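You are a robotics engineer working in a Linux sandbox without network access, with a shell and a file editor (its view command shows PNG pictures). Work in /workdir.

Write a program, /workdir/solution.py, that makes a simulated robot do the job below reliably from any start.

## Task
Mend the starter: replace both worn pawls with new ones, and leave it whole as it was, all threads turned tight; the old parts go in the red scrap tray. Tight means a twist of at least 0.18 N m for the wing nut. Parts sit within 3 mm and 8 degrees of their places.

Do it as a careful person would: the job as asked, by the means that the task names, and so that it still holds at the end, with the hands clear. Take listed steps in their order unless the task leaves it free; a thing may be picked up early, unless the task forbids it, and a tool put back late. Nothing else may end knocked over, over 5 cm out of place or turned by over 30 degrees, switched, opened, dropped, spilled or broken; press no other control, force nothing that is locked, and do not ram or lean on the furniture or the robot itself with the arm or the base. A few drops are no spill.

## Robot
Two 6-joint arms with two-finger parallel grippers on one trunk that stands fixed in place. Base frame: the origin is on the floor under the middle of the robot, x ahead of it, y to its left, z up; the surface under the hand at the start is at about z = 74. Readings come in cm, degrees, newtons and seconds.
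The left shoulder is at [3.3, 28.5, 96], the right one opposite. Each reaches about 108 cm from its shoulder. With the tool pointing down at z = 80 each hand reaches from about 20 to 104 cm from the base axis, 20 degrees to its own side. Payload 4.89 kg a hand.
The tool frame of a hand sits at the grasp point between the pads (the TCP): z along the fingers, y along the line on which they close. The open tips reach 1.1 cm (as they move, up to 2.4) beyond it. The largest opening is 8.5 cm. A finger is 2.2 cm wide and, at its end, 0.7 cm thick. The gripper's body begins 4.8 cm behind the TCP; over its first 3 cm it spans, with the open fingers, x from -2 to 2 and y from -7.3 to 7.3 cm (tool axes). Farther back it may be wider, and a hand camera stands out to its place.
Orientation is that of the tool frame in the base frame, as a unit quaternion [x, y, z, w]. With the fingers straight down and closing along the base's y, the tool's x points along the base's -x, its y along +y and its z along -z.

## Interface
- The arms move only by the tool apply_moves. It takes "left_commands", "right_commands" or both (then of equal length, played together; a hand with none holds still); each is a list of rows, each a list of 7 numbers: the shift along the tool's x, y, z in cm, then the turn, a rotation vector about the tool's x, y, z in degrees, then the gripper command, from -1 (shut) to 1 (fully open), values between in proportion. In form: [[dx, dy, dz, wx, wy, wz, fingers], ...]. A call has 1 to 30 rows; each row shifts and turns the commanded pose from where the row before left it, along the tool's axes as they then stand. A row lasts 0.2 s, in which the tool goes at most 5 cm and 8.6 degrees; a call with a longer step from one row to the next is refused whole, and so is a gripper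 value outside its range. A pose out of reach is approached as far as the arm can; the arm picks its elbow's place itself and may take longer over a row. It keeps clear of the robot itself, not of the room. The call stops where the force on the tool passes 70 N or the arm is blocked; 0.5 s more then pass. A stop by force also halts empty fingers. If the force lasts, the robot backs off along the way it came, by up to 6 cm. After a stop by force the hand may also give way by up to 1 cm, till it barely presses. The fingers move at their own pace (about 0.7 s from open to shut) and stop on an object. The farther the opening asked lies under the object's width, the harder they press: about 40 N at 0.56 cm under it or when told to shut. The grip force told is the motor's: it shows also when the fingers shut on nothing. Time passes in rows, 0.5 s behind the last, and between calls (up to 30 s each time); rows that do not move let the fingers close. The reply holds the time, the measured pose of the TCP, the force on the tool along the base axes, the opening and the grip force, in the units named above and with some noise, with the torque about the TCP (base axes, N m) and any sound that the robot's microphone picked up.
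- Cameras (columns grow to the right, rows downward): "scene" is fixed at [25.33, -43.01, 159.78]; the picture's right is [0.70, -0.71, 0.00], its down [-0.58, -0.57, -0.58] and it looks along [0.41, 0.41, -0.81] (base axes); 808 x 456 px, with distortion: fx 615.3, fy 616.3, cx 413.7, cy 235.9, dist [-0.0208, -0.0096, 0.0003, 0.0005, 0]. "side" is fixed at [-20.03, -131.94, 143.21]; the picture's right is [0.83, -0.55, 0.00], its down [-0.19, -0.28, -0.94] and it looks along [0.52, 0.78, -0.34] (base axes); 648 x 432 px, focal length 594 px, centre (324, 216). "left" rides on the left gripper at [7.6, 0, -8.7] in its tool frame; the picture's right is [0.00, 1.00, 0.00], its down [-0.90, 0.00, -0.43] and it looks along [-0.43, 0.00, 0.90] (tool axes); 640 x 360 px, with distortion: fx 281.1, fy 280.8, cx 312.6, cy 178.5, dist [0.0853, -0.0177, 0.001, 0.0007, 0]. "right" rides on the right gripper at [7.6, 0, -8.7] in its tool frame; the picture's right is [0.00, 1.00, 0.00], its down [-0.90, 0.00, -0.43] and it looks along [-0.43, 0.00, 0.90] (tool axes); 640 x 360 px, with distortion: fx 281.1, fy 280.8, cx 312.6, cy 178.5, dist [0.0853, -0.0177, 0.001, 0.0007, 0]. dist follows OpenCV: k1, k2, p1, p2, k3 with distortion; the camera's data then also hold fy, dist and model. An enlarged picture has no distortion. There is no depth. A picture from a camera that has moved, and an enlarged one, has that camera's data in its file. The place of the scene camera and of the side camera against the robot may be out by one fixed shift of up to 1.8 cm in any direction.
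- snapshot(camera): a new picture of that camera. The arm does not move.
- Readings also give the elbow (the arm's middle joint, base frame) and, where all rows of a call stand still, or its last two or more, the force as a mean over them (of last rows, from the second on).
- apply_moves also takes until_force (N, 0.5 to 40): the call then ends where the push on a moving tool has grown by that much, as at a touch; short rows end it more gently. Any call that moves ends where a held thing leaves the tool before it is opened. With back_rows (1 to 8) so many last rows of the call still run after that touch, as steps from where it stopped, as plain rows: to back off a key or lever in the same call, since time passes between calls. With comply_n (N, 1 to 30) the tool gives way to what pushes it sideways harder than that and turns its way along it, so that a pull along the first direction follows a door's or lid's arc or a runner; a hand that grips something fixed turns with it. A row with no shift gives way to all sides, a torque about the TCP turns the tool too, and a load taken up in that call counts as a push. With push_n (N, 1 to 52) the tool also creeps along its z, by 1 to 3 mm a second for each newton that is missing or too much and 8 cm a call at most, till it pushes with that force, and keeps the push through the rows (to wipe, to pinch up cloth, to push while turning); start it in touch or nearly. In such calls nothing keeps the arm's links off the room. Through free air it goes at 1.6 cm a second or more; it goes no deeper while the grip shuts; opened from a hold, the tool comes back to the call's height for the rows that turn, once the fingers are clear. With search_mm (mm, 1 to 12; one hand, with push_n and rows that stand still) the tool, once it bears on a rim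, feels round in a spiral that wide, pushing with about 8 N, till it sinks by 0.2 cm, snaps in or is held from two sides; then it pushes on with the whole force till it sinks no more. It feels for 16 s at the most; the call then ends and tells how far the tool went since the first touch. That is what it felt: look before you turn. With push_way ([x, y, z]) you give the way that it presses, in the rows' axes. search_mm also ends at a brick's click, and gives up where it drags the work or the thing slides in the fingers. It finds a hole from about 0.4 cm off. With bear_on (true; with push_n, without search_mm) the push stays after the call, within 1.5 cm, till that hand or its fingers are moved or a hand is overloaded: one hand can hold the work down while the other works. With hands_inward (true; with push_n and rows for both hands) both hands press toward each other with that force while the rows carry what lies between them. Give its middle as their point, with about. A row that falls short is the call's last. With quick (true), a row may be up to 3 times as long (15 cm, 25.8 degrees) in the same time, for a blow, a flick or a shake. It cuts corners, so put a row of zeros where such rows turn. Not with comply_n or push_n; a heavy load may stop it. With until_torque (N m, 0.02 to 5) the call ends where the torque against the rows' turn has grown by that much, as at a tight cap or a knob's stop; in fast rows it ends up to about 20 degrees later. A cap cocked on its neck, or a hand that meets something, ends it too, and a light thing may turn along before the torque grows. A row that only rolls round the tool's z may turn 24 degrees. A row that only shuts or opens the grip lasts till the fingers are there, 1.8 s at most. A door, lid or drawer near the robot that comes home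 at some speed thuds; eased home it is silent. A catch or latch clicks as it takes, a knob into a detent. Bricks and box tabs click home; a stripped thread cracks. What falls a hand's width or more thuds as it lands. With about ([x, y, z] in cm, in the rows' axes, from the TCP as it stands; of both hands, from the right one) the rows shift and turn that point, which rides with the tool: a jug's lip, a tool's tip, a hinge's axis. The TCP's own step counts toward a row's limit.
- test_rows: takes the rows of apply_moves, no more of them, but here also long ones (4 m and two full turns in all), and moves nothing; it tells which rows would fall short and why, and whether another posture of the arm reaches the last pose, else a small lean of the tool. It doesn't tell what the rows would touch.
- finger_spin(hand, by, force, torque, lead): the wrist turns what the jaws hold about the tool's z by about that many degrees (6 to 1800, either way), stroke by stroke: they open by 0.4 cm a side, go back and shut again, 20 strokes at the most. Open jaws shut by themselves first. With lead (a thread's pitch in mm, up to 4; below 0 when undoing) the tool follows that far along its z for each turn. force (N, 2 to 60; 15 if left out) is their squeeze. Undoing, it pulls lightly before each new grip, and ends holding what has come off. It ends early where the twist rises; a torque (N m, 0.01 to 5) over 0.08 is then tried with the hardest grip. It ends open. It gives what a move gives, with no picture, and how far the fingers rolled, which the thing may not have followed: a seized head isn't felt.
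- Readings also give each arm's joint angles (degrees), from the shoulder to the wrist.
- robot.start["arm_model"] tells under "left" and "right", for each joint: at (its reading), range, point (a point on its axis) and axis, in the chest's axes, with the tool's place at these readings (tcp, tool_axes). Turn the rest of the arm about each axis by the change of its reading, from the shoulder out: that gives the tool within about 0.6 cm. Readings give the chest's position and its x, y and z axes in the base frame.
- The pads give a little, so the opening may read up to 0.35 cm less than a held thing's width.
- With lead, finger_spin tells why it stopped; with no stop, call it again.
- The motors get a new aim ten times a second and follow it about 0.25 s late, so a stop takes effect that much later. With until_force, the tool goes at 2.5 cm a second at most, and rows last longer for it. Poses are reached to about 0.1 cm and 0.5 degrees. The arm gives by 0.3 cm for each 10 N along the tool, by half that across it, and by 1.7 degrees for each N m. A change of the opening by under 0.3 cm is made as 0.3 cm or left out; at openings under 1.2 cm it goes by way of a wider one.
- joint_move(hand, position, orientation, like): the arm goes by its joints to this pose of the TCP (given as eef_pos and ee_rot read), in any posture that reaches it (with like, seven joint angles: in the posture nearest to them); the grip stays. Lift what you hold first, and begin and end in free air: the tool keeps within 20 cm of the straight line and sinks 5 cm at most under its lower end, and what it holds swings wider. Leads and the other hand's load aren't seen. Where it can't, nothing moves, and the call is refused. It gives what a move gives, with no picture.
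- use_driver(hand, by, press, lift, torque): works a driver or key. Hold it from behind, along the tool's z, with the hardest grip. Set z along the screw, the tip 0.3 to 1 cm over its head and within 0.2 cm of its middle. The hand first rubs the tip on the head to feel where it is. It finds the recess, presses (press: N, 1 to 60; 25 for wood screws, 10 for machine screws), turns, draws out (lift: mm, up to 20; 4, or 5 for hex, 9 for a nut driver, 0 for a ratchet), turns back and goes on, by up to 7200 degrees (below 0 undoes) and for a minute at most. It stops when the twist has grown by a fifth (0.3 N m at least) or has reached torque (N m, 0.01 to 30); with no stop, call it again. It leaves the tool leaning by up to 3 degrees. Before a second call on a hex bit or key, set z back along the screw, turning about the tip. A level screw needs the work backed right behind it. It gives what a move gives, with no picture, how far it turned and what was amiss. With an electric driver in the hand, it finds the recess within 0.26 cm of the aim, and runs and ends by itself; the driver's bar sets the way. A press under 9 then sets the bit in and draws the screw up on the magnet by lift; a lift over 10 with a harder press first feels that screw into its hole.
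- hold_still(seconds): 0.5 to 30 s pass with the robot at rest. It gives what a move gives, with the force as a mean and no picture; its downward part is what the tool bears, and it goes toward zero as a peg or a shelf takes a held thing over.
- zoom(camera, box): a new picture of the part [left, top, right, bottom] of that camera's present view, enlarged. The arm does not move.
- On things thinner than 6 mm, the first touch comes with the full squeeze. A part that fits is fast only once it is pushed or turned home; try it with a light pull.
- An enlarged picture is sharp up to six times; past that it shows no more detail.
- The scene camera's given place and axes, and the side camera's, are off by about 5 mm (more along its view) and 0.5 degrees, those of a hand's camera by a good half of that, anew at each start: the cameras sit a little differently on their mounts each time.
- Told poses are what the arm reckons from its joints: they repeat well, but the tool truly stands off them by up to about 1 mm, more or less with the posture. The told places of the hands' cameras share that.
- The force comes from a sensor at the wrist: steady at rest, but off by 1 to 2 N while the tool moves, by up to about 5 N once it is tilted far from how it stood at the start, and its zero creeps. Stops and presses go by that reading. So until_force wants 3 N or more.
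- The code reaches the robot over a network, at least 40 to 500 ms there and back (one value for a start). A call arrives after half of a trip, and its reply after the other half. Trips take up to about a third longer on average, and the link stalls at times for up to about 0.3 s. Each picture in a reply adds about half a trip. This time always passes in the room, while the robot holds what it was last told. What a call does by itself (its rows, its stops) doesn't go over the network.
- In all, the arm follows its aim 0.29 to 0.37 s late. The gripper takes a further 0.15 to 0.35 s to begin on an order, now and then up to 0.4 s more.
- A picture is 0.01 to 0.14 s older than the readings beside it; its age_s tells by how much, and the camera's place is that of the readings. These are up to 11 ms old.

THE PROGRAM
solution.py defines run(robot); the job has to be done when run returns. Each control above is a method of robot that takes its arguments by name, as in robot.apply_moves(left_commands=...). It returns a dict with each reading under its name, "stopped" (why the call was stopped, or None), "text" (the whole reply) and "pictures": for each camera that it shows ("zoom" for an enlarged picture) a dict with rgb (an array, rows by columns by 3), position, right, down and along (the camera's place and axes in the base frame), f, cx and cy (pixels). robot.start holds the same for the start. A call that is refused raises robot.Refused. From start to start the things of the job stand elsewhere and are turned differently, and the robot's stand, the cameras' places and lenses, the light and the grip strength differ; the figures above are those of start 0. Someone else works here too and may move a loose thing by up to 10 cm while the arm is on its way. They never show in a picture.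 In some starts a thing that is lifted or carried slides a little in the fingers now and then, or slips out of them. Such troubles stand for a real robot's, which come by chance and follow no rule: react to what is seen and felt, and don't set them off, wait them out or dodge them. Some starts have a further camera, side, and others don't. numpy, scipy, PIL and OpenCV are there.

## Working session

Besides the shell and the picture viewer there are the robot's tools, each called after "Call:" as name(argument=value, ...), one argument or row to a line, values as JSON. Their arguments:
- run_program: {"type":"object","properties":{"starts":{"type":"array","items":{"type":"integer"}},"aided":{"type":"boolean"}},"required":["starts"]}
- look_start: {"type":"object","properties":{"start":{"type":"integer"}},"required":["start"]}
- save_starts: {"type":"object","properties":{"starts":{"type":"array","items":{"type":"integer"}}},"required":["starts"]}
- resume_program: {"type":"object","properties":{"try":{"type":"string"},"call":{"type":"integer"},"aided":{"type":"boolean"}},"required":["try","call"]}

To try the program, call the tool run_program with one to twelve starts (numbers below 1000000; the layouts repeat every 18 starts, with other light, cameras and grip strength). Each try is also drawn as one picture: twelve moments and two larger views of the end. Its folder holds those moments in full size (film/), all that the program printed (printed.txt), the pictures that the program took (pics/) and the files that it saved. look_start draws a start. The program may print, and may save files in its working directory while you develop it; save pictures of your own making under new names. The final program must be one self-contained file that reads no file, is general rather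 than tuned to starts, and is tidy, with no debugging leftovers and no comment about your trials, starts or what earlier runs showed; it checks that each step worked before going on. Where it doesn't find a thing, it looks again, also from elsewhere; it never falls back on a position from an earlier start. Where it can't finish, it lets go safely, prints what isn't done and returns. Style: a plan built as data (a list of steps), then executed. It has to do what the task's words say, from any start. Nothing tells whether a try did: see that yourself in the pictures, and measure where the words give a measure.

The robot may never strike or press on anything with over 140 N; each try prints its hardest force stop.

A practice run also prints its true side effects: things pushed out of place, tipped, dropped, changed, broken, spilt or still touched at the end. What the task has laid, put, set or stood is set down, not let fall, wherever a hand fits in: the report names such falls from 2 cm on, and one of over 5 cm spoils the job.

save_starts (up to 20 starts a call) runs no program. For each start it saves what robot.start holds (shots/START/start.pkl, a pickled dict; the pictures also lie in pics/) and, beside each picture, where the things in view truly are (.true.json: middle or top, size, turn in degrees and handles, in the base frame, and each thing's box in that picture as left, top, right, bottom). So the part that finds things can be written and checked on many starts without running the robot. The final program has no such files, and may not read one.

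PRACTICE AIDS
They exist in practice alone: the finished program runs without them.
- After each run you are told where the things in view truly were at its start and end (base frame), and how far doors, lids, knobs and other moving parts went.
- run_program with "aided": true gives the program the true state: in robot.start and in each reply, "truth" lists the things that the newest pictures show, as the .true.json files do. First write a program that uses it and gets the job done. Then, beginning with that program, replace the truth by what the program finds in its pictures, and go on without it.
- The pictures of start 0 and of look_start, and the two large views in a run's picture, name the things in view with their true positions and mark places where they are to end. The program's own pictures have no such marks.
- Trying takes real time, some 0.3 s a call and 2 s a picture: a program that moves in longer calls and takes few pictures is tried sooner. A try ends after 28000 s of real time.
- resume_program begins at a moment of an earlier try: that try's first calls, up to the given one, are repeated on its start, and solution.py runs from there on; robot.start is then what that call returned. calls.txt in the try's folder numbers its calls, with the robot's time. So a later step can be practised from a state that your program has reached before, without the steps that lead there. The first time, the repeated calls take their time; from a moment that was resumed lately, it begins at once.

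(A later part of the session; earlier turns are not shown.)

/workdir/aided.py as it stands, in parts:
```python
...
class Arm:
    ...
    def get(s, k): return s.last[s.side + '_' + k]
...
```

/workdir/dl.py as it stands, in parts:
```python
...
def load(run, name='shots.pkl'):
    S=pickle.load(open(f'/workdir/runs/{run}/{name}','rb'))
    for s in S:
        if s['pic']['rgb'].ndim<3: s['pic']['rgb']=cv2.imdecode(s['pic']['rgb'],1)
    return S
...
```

```bash
cd /workdir; cat aided.py; cat dl.py
```

```text
import numpy as np, cv2, json, pickle
from scipy.spatial.transform import Rotation as Rot
from PIL import Image

BASE = {'right': np.array([6., -42.]), 'left': np.array([6., 42.])}
TABLE = 74.0
def down(yaw=0.0, pitch=0.0):
    return Rot.from_euler('z', yaw, degrees=True) * Rot.from_quat([0, 1, 0, 0]) * Rot.from_euler('y', pitch, degrees=True)
def wrap(a, p=360): return (a + p / 2) % p - p / 2
def unit(a): return np.array([np.cos(np.radians(a)), np.sin(np.radians(a))])
def tip(w): return float(np.interp(w, [0, 1.3, 2, 4, 6, 8.5], [2.38, 2.42, 2.40, 2.23, 1.87, 1.08]))
class Stop(Exception): pass
SHOTS = []
class Arm:
    def __init__(s, robot, side):
        s.r, s.side = robot, side
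        s.sync(robot.start); s.g = 1.0; s.home = s.p.copy()
    def sync(s, rep):
        s.last = rep
        s.p = np.array(rep[s.side + '_eef_pos'], float)
        s.R = Rot.from_quat(rep[s.side + '_ee_rot'])
        q = rep[s.side + '_joint angles']
        y = s.R.apply([0, 1, 0]); yaw = np.degrees(np.arctan2(-y[0], y[1]))
        g = (q[0] - q[6]) * (1 if s.side == 'right' else -1)
        s.yaw = g + wrap(yaw - g); s.pitch = 0
    def dist(s, p): return np.linalg.norm(np.array(p[:2]) - BASE[s.side])
    def heading(s, p):
        d = np.array(p[:2]) - BASE[s.side]
        return np.degrees(np.arctan2(d[1], d[0]) - np.arcsin(13.3 / np.linalg.norm(d)) * (1 if s.side == 'right' else -1))
    def get(s, k): return s.last[s.side + '_' + k]
    def move(s, p=None, yaw=None, w=None, step=4.0, turn=8.0, still=0, ok=False, **kw):
        p = s.p if p is None else np.array(p, float)
        yaw = s.yaw if yaw is None else yaw
        if w is not None: s.g = float(np.clip(w / 8.5 * 2 - 1, -1, 1))
        n = int(max(1, np.ceil(np.linalg.norm(p - s.p) / step), np.ceil(abs(yaw - s.yaw) / turn)))
        rows, Ri = [], s.R
        for i in range(1, n + 1):
            Rn = down(s.yaw + (yaw - s.yaw) * i / n)
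            rows.append([float(v) for v in [*Ri.inv().apply((p - s.p) / n), *np.degrees((Ri.inv() * Rn).as_rotvec()), s.g]])
            Ri = Rn
        rows += [[0]*6 + [s.g]] * still
        for i in range(0, len(rows), 30):
            rep = s.r.apply_moves(**{s.side + '_commands': rows[i:i + 30]}, **kw)
            if rep['stopped']: break
        s.last = rep
        if rep['stopped'] or 'push_n' in kw: s.sync(rep)
        else:
            s.p, s.R, s.yaw = p, Ri, yaw
            e = np.array(s.get('eef_pos')) - p
            if np.linalg.norm(s.get('contact_force')) < 2.5:
                if np.linalg.norm(e) > 0.16: s.sync(rep)
                else: s.p = p + 0.3 * e
        extra = [l for l in rep['text'].split('\n') if not l.startswith(('left', 'right', 'chest', 'time'))]
        print('  mv', s.side[0], np.round(p, 2), round(yaw), '->', s.get('eef_pos'), 'F', s.get('contact_force'), 'M', s.get('moment'), 'w', s.get('width'), s.get('gripper_force'), 't', rep['time_s'], [e[:110] for e in extra])
        if rep['stopped'] and not ok: raise Stop(rep['stopped'])
        return rep
    def z(s, z, **kw): return s.move([s.p[0], s.p[1], z], **kw)
    def settle(s, p=None):
        p = s.p.copy() if p is None else np.array(p, float)
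        yaw = s.yaw
        if np.linalg.norm(s.p - p) > 0.05: s.move(p, yaw)
    def look(s, P, half=53.3, tag=''):
        p = s.p + s.R.apply([7.6, 0, -8.7])
        v = s.R.inv().apply(np.array(P) - p)
        x, y, z = v[1], v @ [-0.9025, 0, -0.4309], v @ [-0.4309, 0, 0.9025]
        u, w = 312.6 + 281 * x / z, 178.5 + 281 * y / z
        u = float(np.clip(u, half, 640 - half)); w = float(np.clip(w, half * 9 / 16, 360 - half * 9 / 16))
        rep = s.r.zoom(camera=s.side, box=[u - half, w - half * 9 / 16, u + half, w + half * 9 / 16]) if half < 320 else s.r.snapshot(camera=s.side)
        pic = dict(list(rep['pictures'].values())[0]); pic['rgb'] = cv2.imencode('.png', pic['rgb'])[1]
        SHOTS.append(dict(tag=tag, side=s.side, pic=pic, truth=rep.get('truth'), pos=s.get('eef_pos'), rot=s.get('ee_rot'), width=s.get('width'), aim=np.array(P), t=s.last['time_s']))
        return rep['truth']

GRIP = {'wing nut': (1.5, 0.25, 2.0, 2.6), 'brake spring': (1.5, 0.3, 1.6, 2.8), 'cam plate': (2.0, 0.5, 1.3, 3.4), 'new pawl': (3.4, 0.4, 1.1, 4.5), 'worn pawl': (3.4, 0.4, 1.1, 4.5)}
def near(truth, name, p):
    c = [t for t in truth if t['name'] == name]
    return min(c, key=lambda t: np.linalg.norm(np.array(t['centre'][:2]) - p[:2])) if c else None

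def run(robot):
    try: job(robot)
    except Stop as e:
        print('STOP', e)
        print(robot.hold_still(seconds=3)['text'])
        for c in ('left', 'right', 'scene'):
            print([(t['name'], t.get('centre'), t['yaw'], t.get('tilt')) for t in robot.snapshot(camera=c)['truth']])
    finally: pickle.dump(SHOTS, open('shots.pkl', 'wb'))

def job(robot):
    H = {k: Arm(robot, k) for k in BASE}
    T0 = robot.start['truth']
    c = np.array(near(T0, 'wing nut', np.zeros(2))['centre'])[:2]
    def use(A):
        B = H['left' if A.side == 'right' else 'right']
        away = [45, 42 if B.side == 'left' else -42, 100]
        if np.linalg.norm(B.p - away) > 1:
            B.z(max(B.p[2], 90)); B.move(away, 0)
        return A
    def hand_for(*ps):
        A = min(H.values(), key=lambda A: max(A.dist(p) for p in ps))
        return A if max(A.dist(p) for p in ps) < 89 else None
    def goto(A, xy, z, yaw, w=None):
        if A.p[2] < 87: A.z(87, step=2)
        A.move([*xy, max(z, 87)], yaw, w=w, still=2 if w else 0)
        if z < 87: A.z(z, step=3)
    def inhand(A, name, tag):
        t = near(A.look(A.p - [0, 0, 1.8], 100 if name == 'cam plate' else 70, tag + ':' + name), name, A.p)
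        R = Rot.from_quat(A.get('ee_rot'))
        rel = R.inv().apply(np.array(t['centre']) - A.get('eef_pos'))
        print('INHAND', tag, name, np.round(rel, 2), round(wrap(t['yaw'] - A.yaw)), t['tilt'], 'w', A.get('width'))
        return t
    def pick(A, name, p, z0):
        wd, up, h, op = GRIP[name]
        hd = A.heading(p)
        goto(A, p[:2], 87, hd, op)
        t = near(A.look([*p[:2], z0], 320, 'wide:' + name), name, p)
        for i in range(3):
            p = np.array(t['centre'])
            yaw = hd + wrap(t['yaw'] - hd, 180) if name != 'brake spring' and name != 'cam plate' else hd
            goto(A, p[:2], 80 if z0 < 75 else 86.5, yaw) if i == 0 and z0 > 75 else (A.move([*p[:2], A.p[2]], yaw), A.z(80 if z0 < 75 else 86.5))
            t = near(A.look([*p[:2], z0 + h], 100 if name == 'cam plate' else 70, 'before:' + name), name, p) or near(A.look([*p[:2], z0], 320, 'wide:' + name), name, p)
            if np.linalg.norm(np.array(t['centre']) - p) < 0.2: break
            print('MOVED', name, p, t['centre'])
        A.settle()
        A.z(z0 + up + tip(wd), step=0.5, until_force=8)
        A.move(w=0, still=1)
        inhand(A, name, 'gripped')
        A.z(87 if z0 > 75 else A.p[2] + 2, step=1)
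        inhand(A, name, 'lifted')
    def put(A, name, xy, yaw, z0=TABLE):
        wd, up, h, op = GRIP[name]
        zt = z0 + up + tip(wd)
        goto(A, xy, zt + 1.2, yaw)
        inhand(A, name, 'arrived')
        A.z(zt - 0.6, step=0.15, until_force=4, ok=True)
        A.move(w=op, still=1)
        A.z(81, step=2)
        A.look([*xy, z0 + h], 100, 'put:' + name)
    def fit(A, name, xy, yaw, z0, ztop):
        wd, up, h, op = GRIP[name]
        zt = z0 + up + tip(wd)
        goto(A, xy, 87, yaw)
        t = inhand(A, name, 'arrived')
        A.look([*xy, ztop], 70, 'target:' + name)
        d = np.array(t['centre'][:2]) - A.get('eef_pos')[:2]
        A.move([*(xy - d), ztop + up + tip(wd) + 0.4], step=1.5); A.settle()
        inhand(A, name, 'above')
        if name == 'wing nut': return
        rep = A.z(zt - 0.4, step=0.15, until_force=8, ok=True)
        print('SEAT', name, round(A.get('eef_pos')[2] - zt, 2))
        if A.get('eef_pos')[2] - zt > 0.2:
            A.move(still=5, push_n=8, search_mm=4, ok=True)
            rep = A.z(zt - 0.4, step=0.15, until_force=8, ok=True)
            print('SEAT2', name, round(A.get('eef_pos')[2] - zt, 2))
        A.move(w=op, still=1)
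        A.z(87, step=2)
        t = near(A.look([*xy, z0 + h], 90, 'fitted:' + name), name, xy)
        print('FITTED', name, t['centre'], t['yaw'], t['tilt'])
    obstacles = [np.array(t['centre'][:2]) for t in T0 if t['name'] == 'new pawl']
    tray = near(T0, 'scrap tray', c) or near(robot.snapshot(camera='left')['truth'], 'scrap tray', c)
    if tray is None:
        use(H['left']).move([70, 20, 105]); tray = near(robot.snapshot(camera='left')['truth'], 'scrap tray', c)
    def spot(*hands):
        best = None
        for dx in np.arange(-22, 4, 2.):
            for dy in np.arange(-26, 27, 2.):
                p = c + [dx, dy]
                if max(abs(dx), abs(dy)) < 17.5 or any(A.dist(p) > 87 for A in hands) or np.linalg.norm(p - tray['centre'][:2]) < 16: continue
                if min(np.linalg.norm(p - o) for o in obstacles) < 8: continue
                if best is None or np.hypot(dx, dy) < best[0]: best = (np.hypot(dx, dy), p)
        obstacles.append(best[1]); return best[1]
    M = use(hand_for(c))
    hd = M.heading(c)
    M.move([*(c - [8, 0]), 104], 0); M.look([*c, 78], 320, 'survey')
    for yaw in (0, -100, 100):
        M.move([*c, 89], yaw, still=1); M.look([*c, 78.2], 160, 'cal'); M.look([*c, 83.2], 70, 'calnut')
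    def back(A, z, yaw):
        A.move(w=5.2, still=1)
        A.move(yaw=yaw, turn=23); A.move([*c, z])
    z = 84.85
    M.move(w=5.2); M.move(yaw=-90, turn=23); M.z(z, step=1)
    for k in range(16):
        M.move(w=0, still=1)
        M.move(yaw=M.yaw + 180, turn=20)
        z += 0.0625
        if k >= 11 and not M.z(z + 0.6, step=0.1, until_force=4, ok=True)['stopped']: break
        back(M, z, -90)
    print('STROKES', k + 1)
    M.z(87, step=1); inhand(M, 'wing nut', 'lifted')
    park = {}
    for name, z0 in (('wing nut', None), ('brake spring', 80.6), ('cam plate', 79.3)):
        if z0: pick(M, name, c, z0)
        park[name] = spot(M); put(M, name, park[name], M.heading(park[name]))
    slots = [c + [1.05, -2.5], c + [-1.05, 2.5]]
    for i, sl in enumerate(slots):
        tp = np.array(tray['centre'][:2])
        A = hand_for(sl, tp)
        if A is None:
            A = use(hand_for(sl)); pick(A, 'worn pawl', sl, 78.2)
            p = spot(*H.values()); put(A, 'worn pawl', p, A.heading(p))
            A = use(hand_for(tp)); pick(A, 'worn pawl', p, TABLE)
        else: pick(use(A), 'worn pawl', sl, 78.2)
        goto(A, tp, 87, A.heading(tp))
        tray = near(A.look([*tp, 76], 320, 'tray'), 'scrap tray', tp); tp = np.array(tray['centre'][:2])
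        hd = A.heading(tp)
        put(A, 'worn pawl', tp + unit(tray['yaw'] + 90) * (1.5 if i else -1.5), hd + wrap(tray['yaw'] - 90 - hd, 180), 74.4)
    for sl, p, th in zip(slots, obstacles[:2], (-90, 90)):
        A = hand_for(sl, p)
        if A is None:
            A = use(hand_for(p)); pick(A, 'new pawl', p, TABLE)
            p = spot(*H.values()); put(A, 'new pawl', p, A.heading(p))
            A = hand_for(sl, p)
        pick(use(A), 'new pawl', p, TABLE)
        t = inhand(A, 'new pawl', 'again')
        yaw = wrap(A.yaw + th - t['yaw'])
        fit(A, 'new pawl', sl, yaw, 78.2, 79.2)
    use(M)
    for name, z0 in (('cam plate', 79.3), ('brake spring', 80.6)):
        pick(M, name, park[name], TABLE); fit(M, name, c, M.heading(c), z0, 83.2)
    pick(M, 'wing nut', park['wing nut'], TABLE)
    y0 = M.heading(c) + 100
    fit(M, 'wing nut', c, y0, 83.0, 83.2)
    M.z(85.2, step=0.1, until_force=5, ok=True)
    for k in range(18):
        rep = M.move(yaw=y0 - 180, turn=8, push_n=4, until_torque=0.22, ok=True) if k < 1 else M.move(yaw=y0 - 180, turn=20 if k < 10 else 8, until_torque=0.22, ok=True)
        if k == 0 or rep['stopped']: t = inhand(M, 'wing nut', 'turned'); print('NUT', k, t['centre'], t['yaw'], t['tilt'])
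        if rep['stopped']: break
        if k == 0: M.z(M.p[2] + 0.4, step=0.1, until_force=4, ok=True)
        back(M, 85.55 - 0.0625 * k, y0); M.move(w=0, still=1)
    M.last = robot.hold_still(seconds=1); print(M.get('moment'))
    for j in range(4):
        M.move(yaw=M.yaw - 2, turn=1)
        if abs(M.get('moment')[2]) > 0.3: break
    M.move(w=5.2, still=3); M.z(95)
    M.look([*c, 80], 107, 'end')
# dev loader
import glob, pickle, cv2, numpy as np
from PIL import Image
for _f in sorted(glob.glob('/workdir/src/[a-y]_*.py')): exec(compile(open(_f).read(), _f, 'exec'))
def load(run, name='shots.pkl'):
    S=pickle.load(open(f'/workdir/runs/{run}/{name}','rb'))
    for s in S:
        if s['pic']['rgb'].ndim<3: s['pic']['rgb']=cv2.imdecode(s['pic']['rgb'],1)
    return S
def undist(pic):
    if 'dist' in pic and np.any(pic['dist']):
        K=np.array([[pic['f'],0,pic['cx']],[0,pic['fy'],pic['cy']],[0,0,1]]); K2=K.copy(); K2[1,1]=pic['f']
        pic=dict(pic); pic['rgb']=cv2.undistort(pic['rgb'],K,np.array(pic['dist']),None,K2); pic['dist']=[0]*5; pic['fy']=pic['f']
    return pic
def campose(pic):
    T=np.eye(4); T[:3]=np.c_[pic['right'],pic['down'],pic['along'],pic['position']]; return T
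def toolpose(s):
    T=np.eye(4); T[:3,:3]=Rotation.from_quat(s['rot']).as_matrix(); T[:3,3]=s['pos']; return T
def draw(view, shape=None, T=None, edges=True, im=None, gain=1.0, col=(0,255,0)):
    im=(np.clip(view.rgb*gain,0,255).astype('u1') if im is None else im).copy()
    if edges: im[view.index(view.points)]=(255,0,255)
    if shape is not None:
        for u,v in view.outline(shape,T)[1]: cv2.circle(im,(int(round(u*8)),int(round(v*8))),8,col,-1,shift=3)
    return im
def ortho(view,T,half,res):
    n=int(2*half*res); a=(np.arange(n)+.5)/res-half
    X,Y=np.meshgrid(a,-a)
    uv=view.project(place(T,np.stack([X,Y,0*X],-1))).astype('f4')
    return cv2.remap(view.rgb,uv[...,0],uv[...,1],cv2.INTER_LINEAR)
def ticks(im,half,res,step=1,lines=False):
    im=im.copy()
    for v in span(half,step):
        p=int((v+half)*res); L=im.shape[0] if lines else 6
        o=im.copy(); cv2.line(o,(p,0),(p,L),(0,255,0));cv2.line(o,(0,p),(L,p),(0,255,0)); im=cv2.addWeighted(o,.35 if lines else 1,im,.65 if lines else 0,0)
        if round(v/step)%2==0:
            cv2.putText(im,f'{v:g}',(p-6,18),0,.35,(0,255,0));cv2.putText(im,f'{-v:g}',(8,p+3),0,.35,(0,255,0))
    return im
def label(im,t):
    im=im.copy(); cv2.putText(im,t,(4,im.shape[0]-6),0,.5,(0,0,0),3); cv2.putText(im,t,(4,im.shape[0]-6),0,.5,(255,255,0),1); return im
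def sheet(ims,cols,name='m',scale=1):
    if scale!=1: ims=[cv2.resize(i,None,fx=scale,fy=scale,interpolation=cv2.INTER_AREA) for i in ims]
    h=max(i.shape[0] for i in ims);w=max(i.shape[1] for i in ims)
    W=np.zeros((h*((len(ims)+cols-1)//cols),w*cols,3),'u1')
    for k,i in enumerate(ims): W[k//cols*h:k//cols*h+i.shape[0],k%cols*w:k%cols*w+i.shape[1]]=i
    Image.fromarray(W).save(f'/workdir/pics/{name}.png')
np.set_printoptions(precision=3,suppress=True,linewidth=170)
```

View /workdir/start0/pics/000_scene.png

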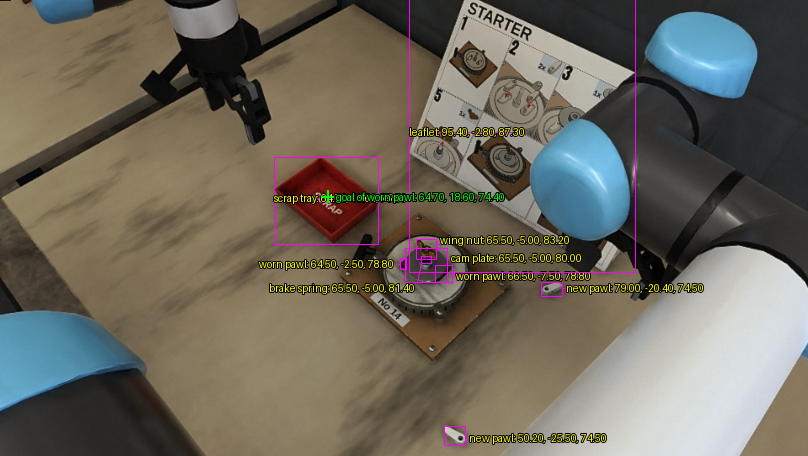

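```bash
cd /workdir; cat t4.py; echo ------; cat t8.py; echo ------; cat t9.py; echo -----; cat t10.py
```

```text
from t3 import *
import sys,time
KINDS={'new pawl':NEW_PAWL,'worn pawl':WORN_PAWL,'wing nut':WING_NUT,'brake spring':SPRING,'cam plate':CAM_PLATE}
def blinds(tool,w):
    return [place(tool,grid((-x,x),(s*y0,s*y1),(z0,z1))) for x,y0,y1,z0,z1 in finger_blocks(w) for s in (1,-1)]
def mkview(r,s): return View(undist(s['pic']),cam(r,s),blinds(toolpose(s),s['width']))
def truepose(s,name):
    t=min([t for t in s['truth'] if t['name']==name],key=lambda t:norm(np.array(t['centre'])-s['aim']))
    return frame([*t['centre'][:2],t['foot_top_z'][0]+t['size'][2]/2],t['yaw']+(90 if 'pawl' in name else 0)),t
def cases(prefixes):
    for r in (0,1,2,3,4,5,6,9,12):
        for s in run010(r):
            if ':' not in s['tag'] or (r,s['side']) not in cal: continue
            a,name=s['tag'].split(':')
            if a not in prefixes or not any(t['name']==name for t in s['truth']): continue
            T,t=truepose(s,name)
            if t['tilt']>3 or norm(T[:2,3]-s['aim'][:2])>1: continue
            yield r,s,name,T
if __name__=='__main__':
    R={}; worst={}
    for r,s,name,T in cases(('before','put','fitted')):
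        v=mkview(r,s); k=KINDS[name]; t0=time.time()
        poses=[shifted(P,[T[0,3]+.43,T[1,3]-.37,0]) for P in k.rests(k.bottom(T))]
        sc,P=match([v],k.shape,poses,grid(span(1.5,.15),span(1.5,.15)),RESTING)[0]
        dy=wrap(bearing(P[:3,0])-bearing(T[:3,0]),k.period) if k.period else 0
        key=name+(' seat' if T[2,3]>77 else '')
        R.setdefault(key,[]).append([sc,*(P-T)[:3,3],dy,tilt(P),time.time()-t0,*v.colour(k.shape,P)])
        if sc<worst.get(key,(9,))[0]: worst[key]=(sc,label(draw(v,k.shape,P,gain=1.3),f'{r} {s["tag"]} {sc:.2f}'))
    for k,a in R.items():
        a=np.array(a); print(k,len(a),'score',a[:,0].mean().round(2),a[:,0].min().round(2),'err mean',a[:,1:6].mean(0),'max',abs(a[:,1:6]).max(0),'t',a[:,6].mean().round(2))
        if 0: print('     r/g',np.percentile(a[:,7]/(a[:,8]+.1),[0,50,100]),'b/r',np.percentile(a[:,9]/(a[:,7]+.1),[0,50,100]),'r',np.percentile(a[:,7],[0,50,100]))
    sheet([w[1] for w in worst.values()],4,scale=.75)
------
from t4 import *
for mode in (2,):
  E=[];M={}
  for r in (0,1,2,3,4,5,6,9,12,13,15,16):
    S=load(f'011_start{r}')
    for side in MOUNT:
        F=[s for s in S if s['side']==side and s['tag'] in (('finger8.5','finger8.5b'),('finger8.5b',),('finger8.5',))[mode]]; tool=toolpose(F[0]); m=mount(side)
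        views=[View(s['pic'],tool@m) for s in F]
        poses=[tool@frame((0,0,z)) for z in span(.8,.2)]
        tr=views[-1].search(FINGER_FACES,poses,grid(span(.8,.06),span(.8,.06)),.1)
        sc,T=max([refine(views,FINGER_FACES,T,(.5,.5,.5,.3,.3,.3),.12) for _,T in tr],key=lambda f:f[0])
        A=M[r,side]=inv(T)@tool@m
        if (r,side) in cal:
            B=m@small(cal[r,side]); e=[]
            for P in ([0,0,2],[0,0,7.],[0,0,25.]):
                ray=A[:3,:3]@place(inv(B),P); Q=A[:3,3]+ray*(P[2]-A[2,3])/ray[2]; e+=list((Q-P)[:2])
            E.append([sc]+e+[(A-B)[2,3]])
  E=np.array(E); print('min score',E[:,0].min(),'\nmean',E.mean(0),'\nstd',E.std(0),'\nmax',abs(E).max(0))
  if mode==2: pickle.dump(M,open('mounts011.pkl','wb'))
------
from t4 import *
M=pickle.load(open('mounts011.pkl','rb')); ims=[]
for r,tag,side in [(0,'full','right'),(0,'survey','right'),(1,'full','left'),(3,'survey','left'),(5,'survey','left'),(9,'survey','right'),(9,'full','right'),(12,'survey','left'),(13,'survey','right'),(15,'full','left'),(16,'survey','right'),(6,'full','right')]:
    S=load(f'011_start{r}'); c=stud(S)
    s=[s for s in S if s['tag']==tag and s['side']==side][0]
    v=View(s['pic'],toolpose(s)@M[r,s['side']],blinds(toolpose(s),8.5))
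    around=np.concatenate([np.c_[arc(q,c[:2],step=5),np.full(70,74)] for q in (15,18,21)])
    m,u=v.bare_table(around); im=np.clip(v.rgb*1.3,0,255).astype('u1'); im[(m==0)&(v.open>0),2]=200; im[v.open==0,1]=90
    ims.append(label(im,f'{r} {u}'))
sheet(ims,4,scale=.72)
-----
from t4 import *
R={}; worst={}
for r in (0,1,2,3,4,5,6,9,12):
  for s in run010(r):
    if ':' not in s['tag'] or (r,s['side']) not in cal: continue
    a,name=s['tag'].split(':')
    if a not in ('arrived','above','lifted') or not any(t['name']==name for t in s['truth']): continue
    T,t=truepose(s,name)
    if t['tilt']>3 or norm(T[:2,3]-s['aim'][:2])>1: continue
    v=mkview(r,s); k=KINDS[name]; tool=toolpose(s)
    s1,A=match([v],k.shape,[T],grid((0,),(0,)),(.1,.1,.03,1,1,4),.2)[0]
    s2,B=match([v],k.shape,[turned(T,tool[:3,1]*np.radians(q)) for q in span(40,10)],grid((0,),(0,),span(1.2,.1)),(.25,.25,.25,8,8,8))[0]
    loc=lambda P:[*(tool[:3,:3].T@(P-T)[:3,3]),upright_lean(inv(tool)@P)]
    R.setdefault(name,[]).append([s1,s2,s2-s1,*loc(A),*loc(B)])
    if s1<worst.get(name,(9,))[0]: worst[name]=(s1,label(draw(v,k.shape,A,gain=1.5),f'{r} {s["tag"]} {s1:.2f} {s2:.2f}'))
for k,a in R.items():
    a=np.array(a); print(k,len(a),'min',a[:,:2].min(0),'\n  mean',a.mean(0),'\n  std ',a.std(0),'\n  max ',abs(a).max(0))
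sheet([w[1] for w in worst.values()],5,scale=.6)
```

```bash
cd /workdir; cat > lay.py <<'E'
import json,glob,pickle
for k in range(18):
    seen={}
    for f in glob.glob(f'shots/{k}/**/*.true.json',recursive=True):
        d=json.load(open(f))
        d=d if isinstance(d,list) else d.get('things',d)
        for t in d:
            seen[(t['name'],tuple(t.get('centre',t.get('top'))))]=t
    s=pickle.load(open(f'shots/{k}/start.pkl','rb'))
    g=lambda n:[(round(c[0]),round(c[1]),round(t['yaw'])) for (m,c),t in seen.items() if m==n]
    print(k,'nut',g('wing nut'),'tray',g('scrap tray'),'new',g('new pawl'),'leaf',g('leaflet'),'L',[round(v) for v in s['left_eef_pos']],'R',[round(v) for v in s['right_eef_pos']])
E
python lay.py
```

```text
0 nut [(66, -5, -90)] tray [(65, 19, -88)] new [(50, -26, 15), (79, -20, -110)] leaf [(95, -3, -84)] L [53, 19, 103] R [68, -29, 103]
1 nut [(80, 0, -90)] tray [(79, 32, -102)] new [(69, -10, 27), (65, -24, 157)] leaf [] L [58, 19, 111] R [65, -31, 102]
2 nut [(76, -5, -90)] tray [(82, 23, -115)] new [(51, -19, -18), (76, -26, 112)] leaf [] L [57, 19, 103] R [53, -29, 102]
3 nut [(76, 10, -90)] tray [(69, 38, -69)] new [(70, -7, -44), (85, -7, 54)] leaf [] L [55, 40, 107] R [65, -15, 103]
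4 nut [(76, 0, -90)] tray [(75, 24, -60)] new [(68, -17, 172), (78, -20, -7)] leaf [] L [51, 23, 111] R [64, -23, 109]
5 nut [(80, 10, -90)] tray [(71, 38, -116)] new [(70, -3, 146), (72, -9, -32)] leaf [] L [54, 32, 112] R [58, -14, 105]
6 nut [(70, -5, -90)] tray [(75, 21, -107)] new [(59, -26, 48), (53, -26, 173)] leaf [] L [54, 16, 113] R [50, -25, 111]
7 nut [(86, -10, -90)] tray [] new [(70, -22, 171), (75, -45, -164)] leaf [] L [60, 11, 109] R [59, -34, 105]
8 nut [(80, -10, -90)] tray [(81, 23, -114)] new [(73, -27, -16), (63, -8, -144)] leaf [] L [61, 25, 105] R [58, -37, 107]
9 nut [(66, -5, -90)] tray [(79, 15, -76)] new [(59, -20, 121), (44, -17, 85)] leaf [(92, -18, -99)] L [52, 22, 109] R [62, -40, 103]
10 nut [(76, 10, -90)] tray [(74, 32, -118)] new [(80, -2, 100), (66, -9, -21)] leaf [] L [50, 26, 111] R [54, -17, 111]
11 nut [(86, -5, -90)] tray [(88, 16, -108)] new [(89, -19, 147), (75, -13, -14)] leaf [] L [54, 16, 102] R [64, -26, 102]
12 nut [(66, 0, -90)] tray [(59, 26, -63)] new [(57, -16, 53), (59, -33, -112)] leaf [] L [51, 24, 105] R [52, -22, 103]
13 nut [(66, 10, -90)] tray [(60, 38, -78)] new [(64, -5, 140), (53, -4, 19)] leaf [] L [66, 41, 111] R [54, -15, 102]
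14 nut [(66, 10, -90)] tray [(62, 42, -97)] new [(54, 5, -113), (60, -5, 95)] leaf [(91, 9, -75)] L [63, 35, 103] R [54, -14, 112]
15 nut [(66, 10, -90)] tray [(71, 37, -74)] new [(76, 1, -8), (56, -14, -121)] leaf [] L [56, 33, 107] R [55, -11, 110]
16 nut [(76, 5, -90)] tray [(76, 25, -111)] new [(62, -2, -28), (62, -15, 88)] leaf [] L [55, 33, 108] R [53, -19, 107]
17 nut [(76, 5, -90)] tray [(74, 33, -110)] new [(66, -13, -130), (82, -18, -158)] leaf [] L [61, 33, 104] R [53, -17, 112]
```

```bash
cd /workdir; df -h . | tail -1; du -sh runs; ls runs | tr '\n' ' '; ls runs/011_start0 runs/011_start0/pics | head -30; head -5 runs/011_start0/calls.txt; python - <<'E'
import pickle,cv2,numpy as np,glob
from PIL import Image
S=pickle.load(open('runs/011_start0/shots.pkl','rb'))
a=cv2.imdecode(S[1]['pic']['rgb'],1)
for f in sorted(glob.glob('runs/011_start0/pics/*.png'))[:9]:
    b=np.array(Image.open(f).convert('RGB'))
    print(f,b.shape,a.shape==b.shape and abs(a.astype(int)-b).max())
print({k:v for k,v in S[1]['pic'].items() if k!='rgb'})
E
```

```text
/dev/vda        252G  2.4G   79G   3% /
903M	runs
002_start0 003_start0 004_start0 005_start0 006_start0 007_start0 008_start0 009_start0 010_start1 010_start10 010_start11 010_start12 010_start2 010_start3 010_start4 010_start5 010_start6 010_start7 010_start8 010_start9 011_start0 011_start1 011_start12 011_start13 011_start15 011_start16 011_start2 011_start3 011_start4 011_start5 011_start6 011_start9 runs/011_start0:
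calls.txt
film
film.png
pics
printed.txt
shots.pkl
solution.py

runs/011_start0/pics:
000_left.json
000_left.png
000_right.json
000_right.png
000_scene.json
000_scene.png
000_side.json
000_side.png
001_zoom.json
001_zoom.png
002_zoom.json
002_zoom.png
003_zoom.json
003_zoom.png
005_zoom.json
005_zoom.png
007_zoom.json
007_zoom.png
010_zoom.json
010_zoom.png
1 0.1 s zoom
2 0.2 s zoom
3 0.3 s zoom
4 2.1 s apply_moves
5 2.1 s zoom
runs/011_start0/pics/000_left.png (360, 640, 3) False
runs/011_start0/pics/000_right.png (360, 640, 3) False
runs/011_start0/pics/000_scene.png (456, 808, 3) False
runs/011_start0/pics/000_side.png (432, 648, 3) False
runs/011_start0/pics/001_zoom.png (358, 640, 3) 209
runs/011_start0/pics/002_zoom.png (358, 640, 3) 0
runs/011_start0/pics/003_zoom.png (358, 640, 3) 203
runs/011_start0/pics/005_zoom.png (358, 640, 3) 208
runs/011_start0/pics/007_zoom.png (358, 640, 3) 213
{'position': array([ 60.26, -29.48, 111.54]), 'right': array([-2.4e-03,  1.0e+00,  2.0e-04]), 'down': array([0.9027, 0.0021, 0.4301]), 'along': array([ 0.4301,  0.0012, -0.9027]), 'f': 848.6, 'cx': -42.6, 'cy': -28.1, 'age_s': 0.045}
```

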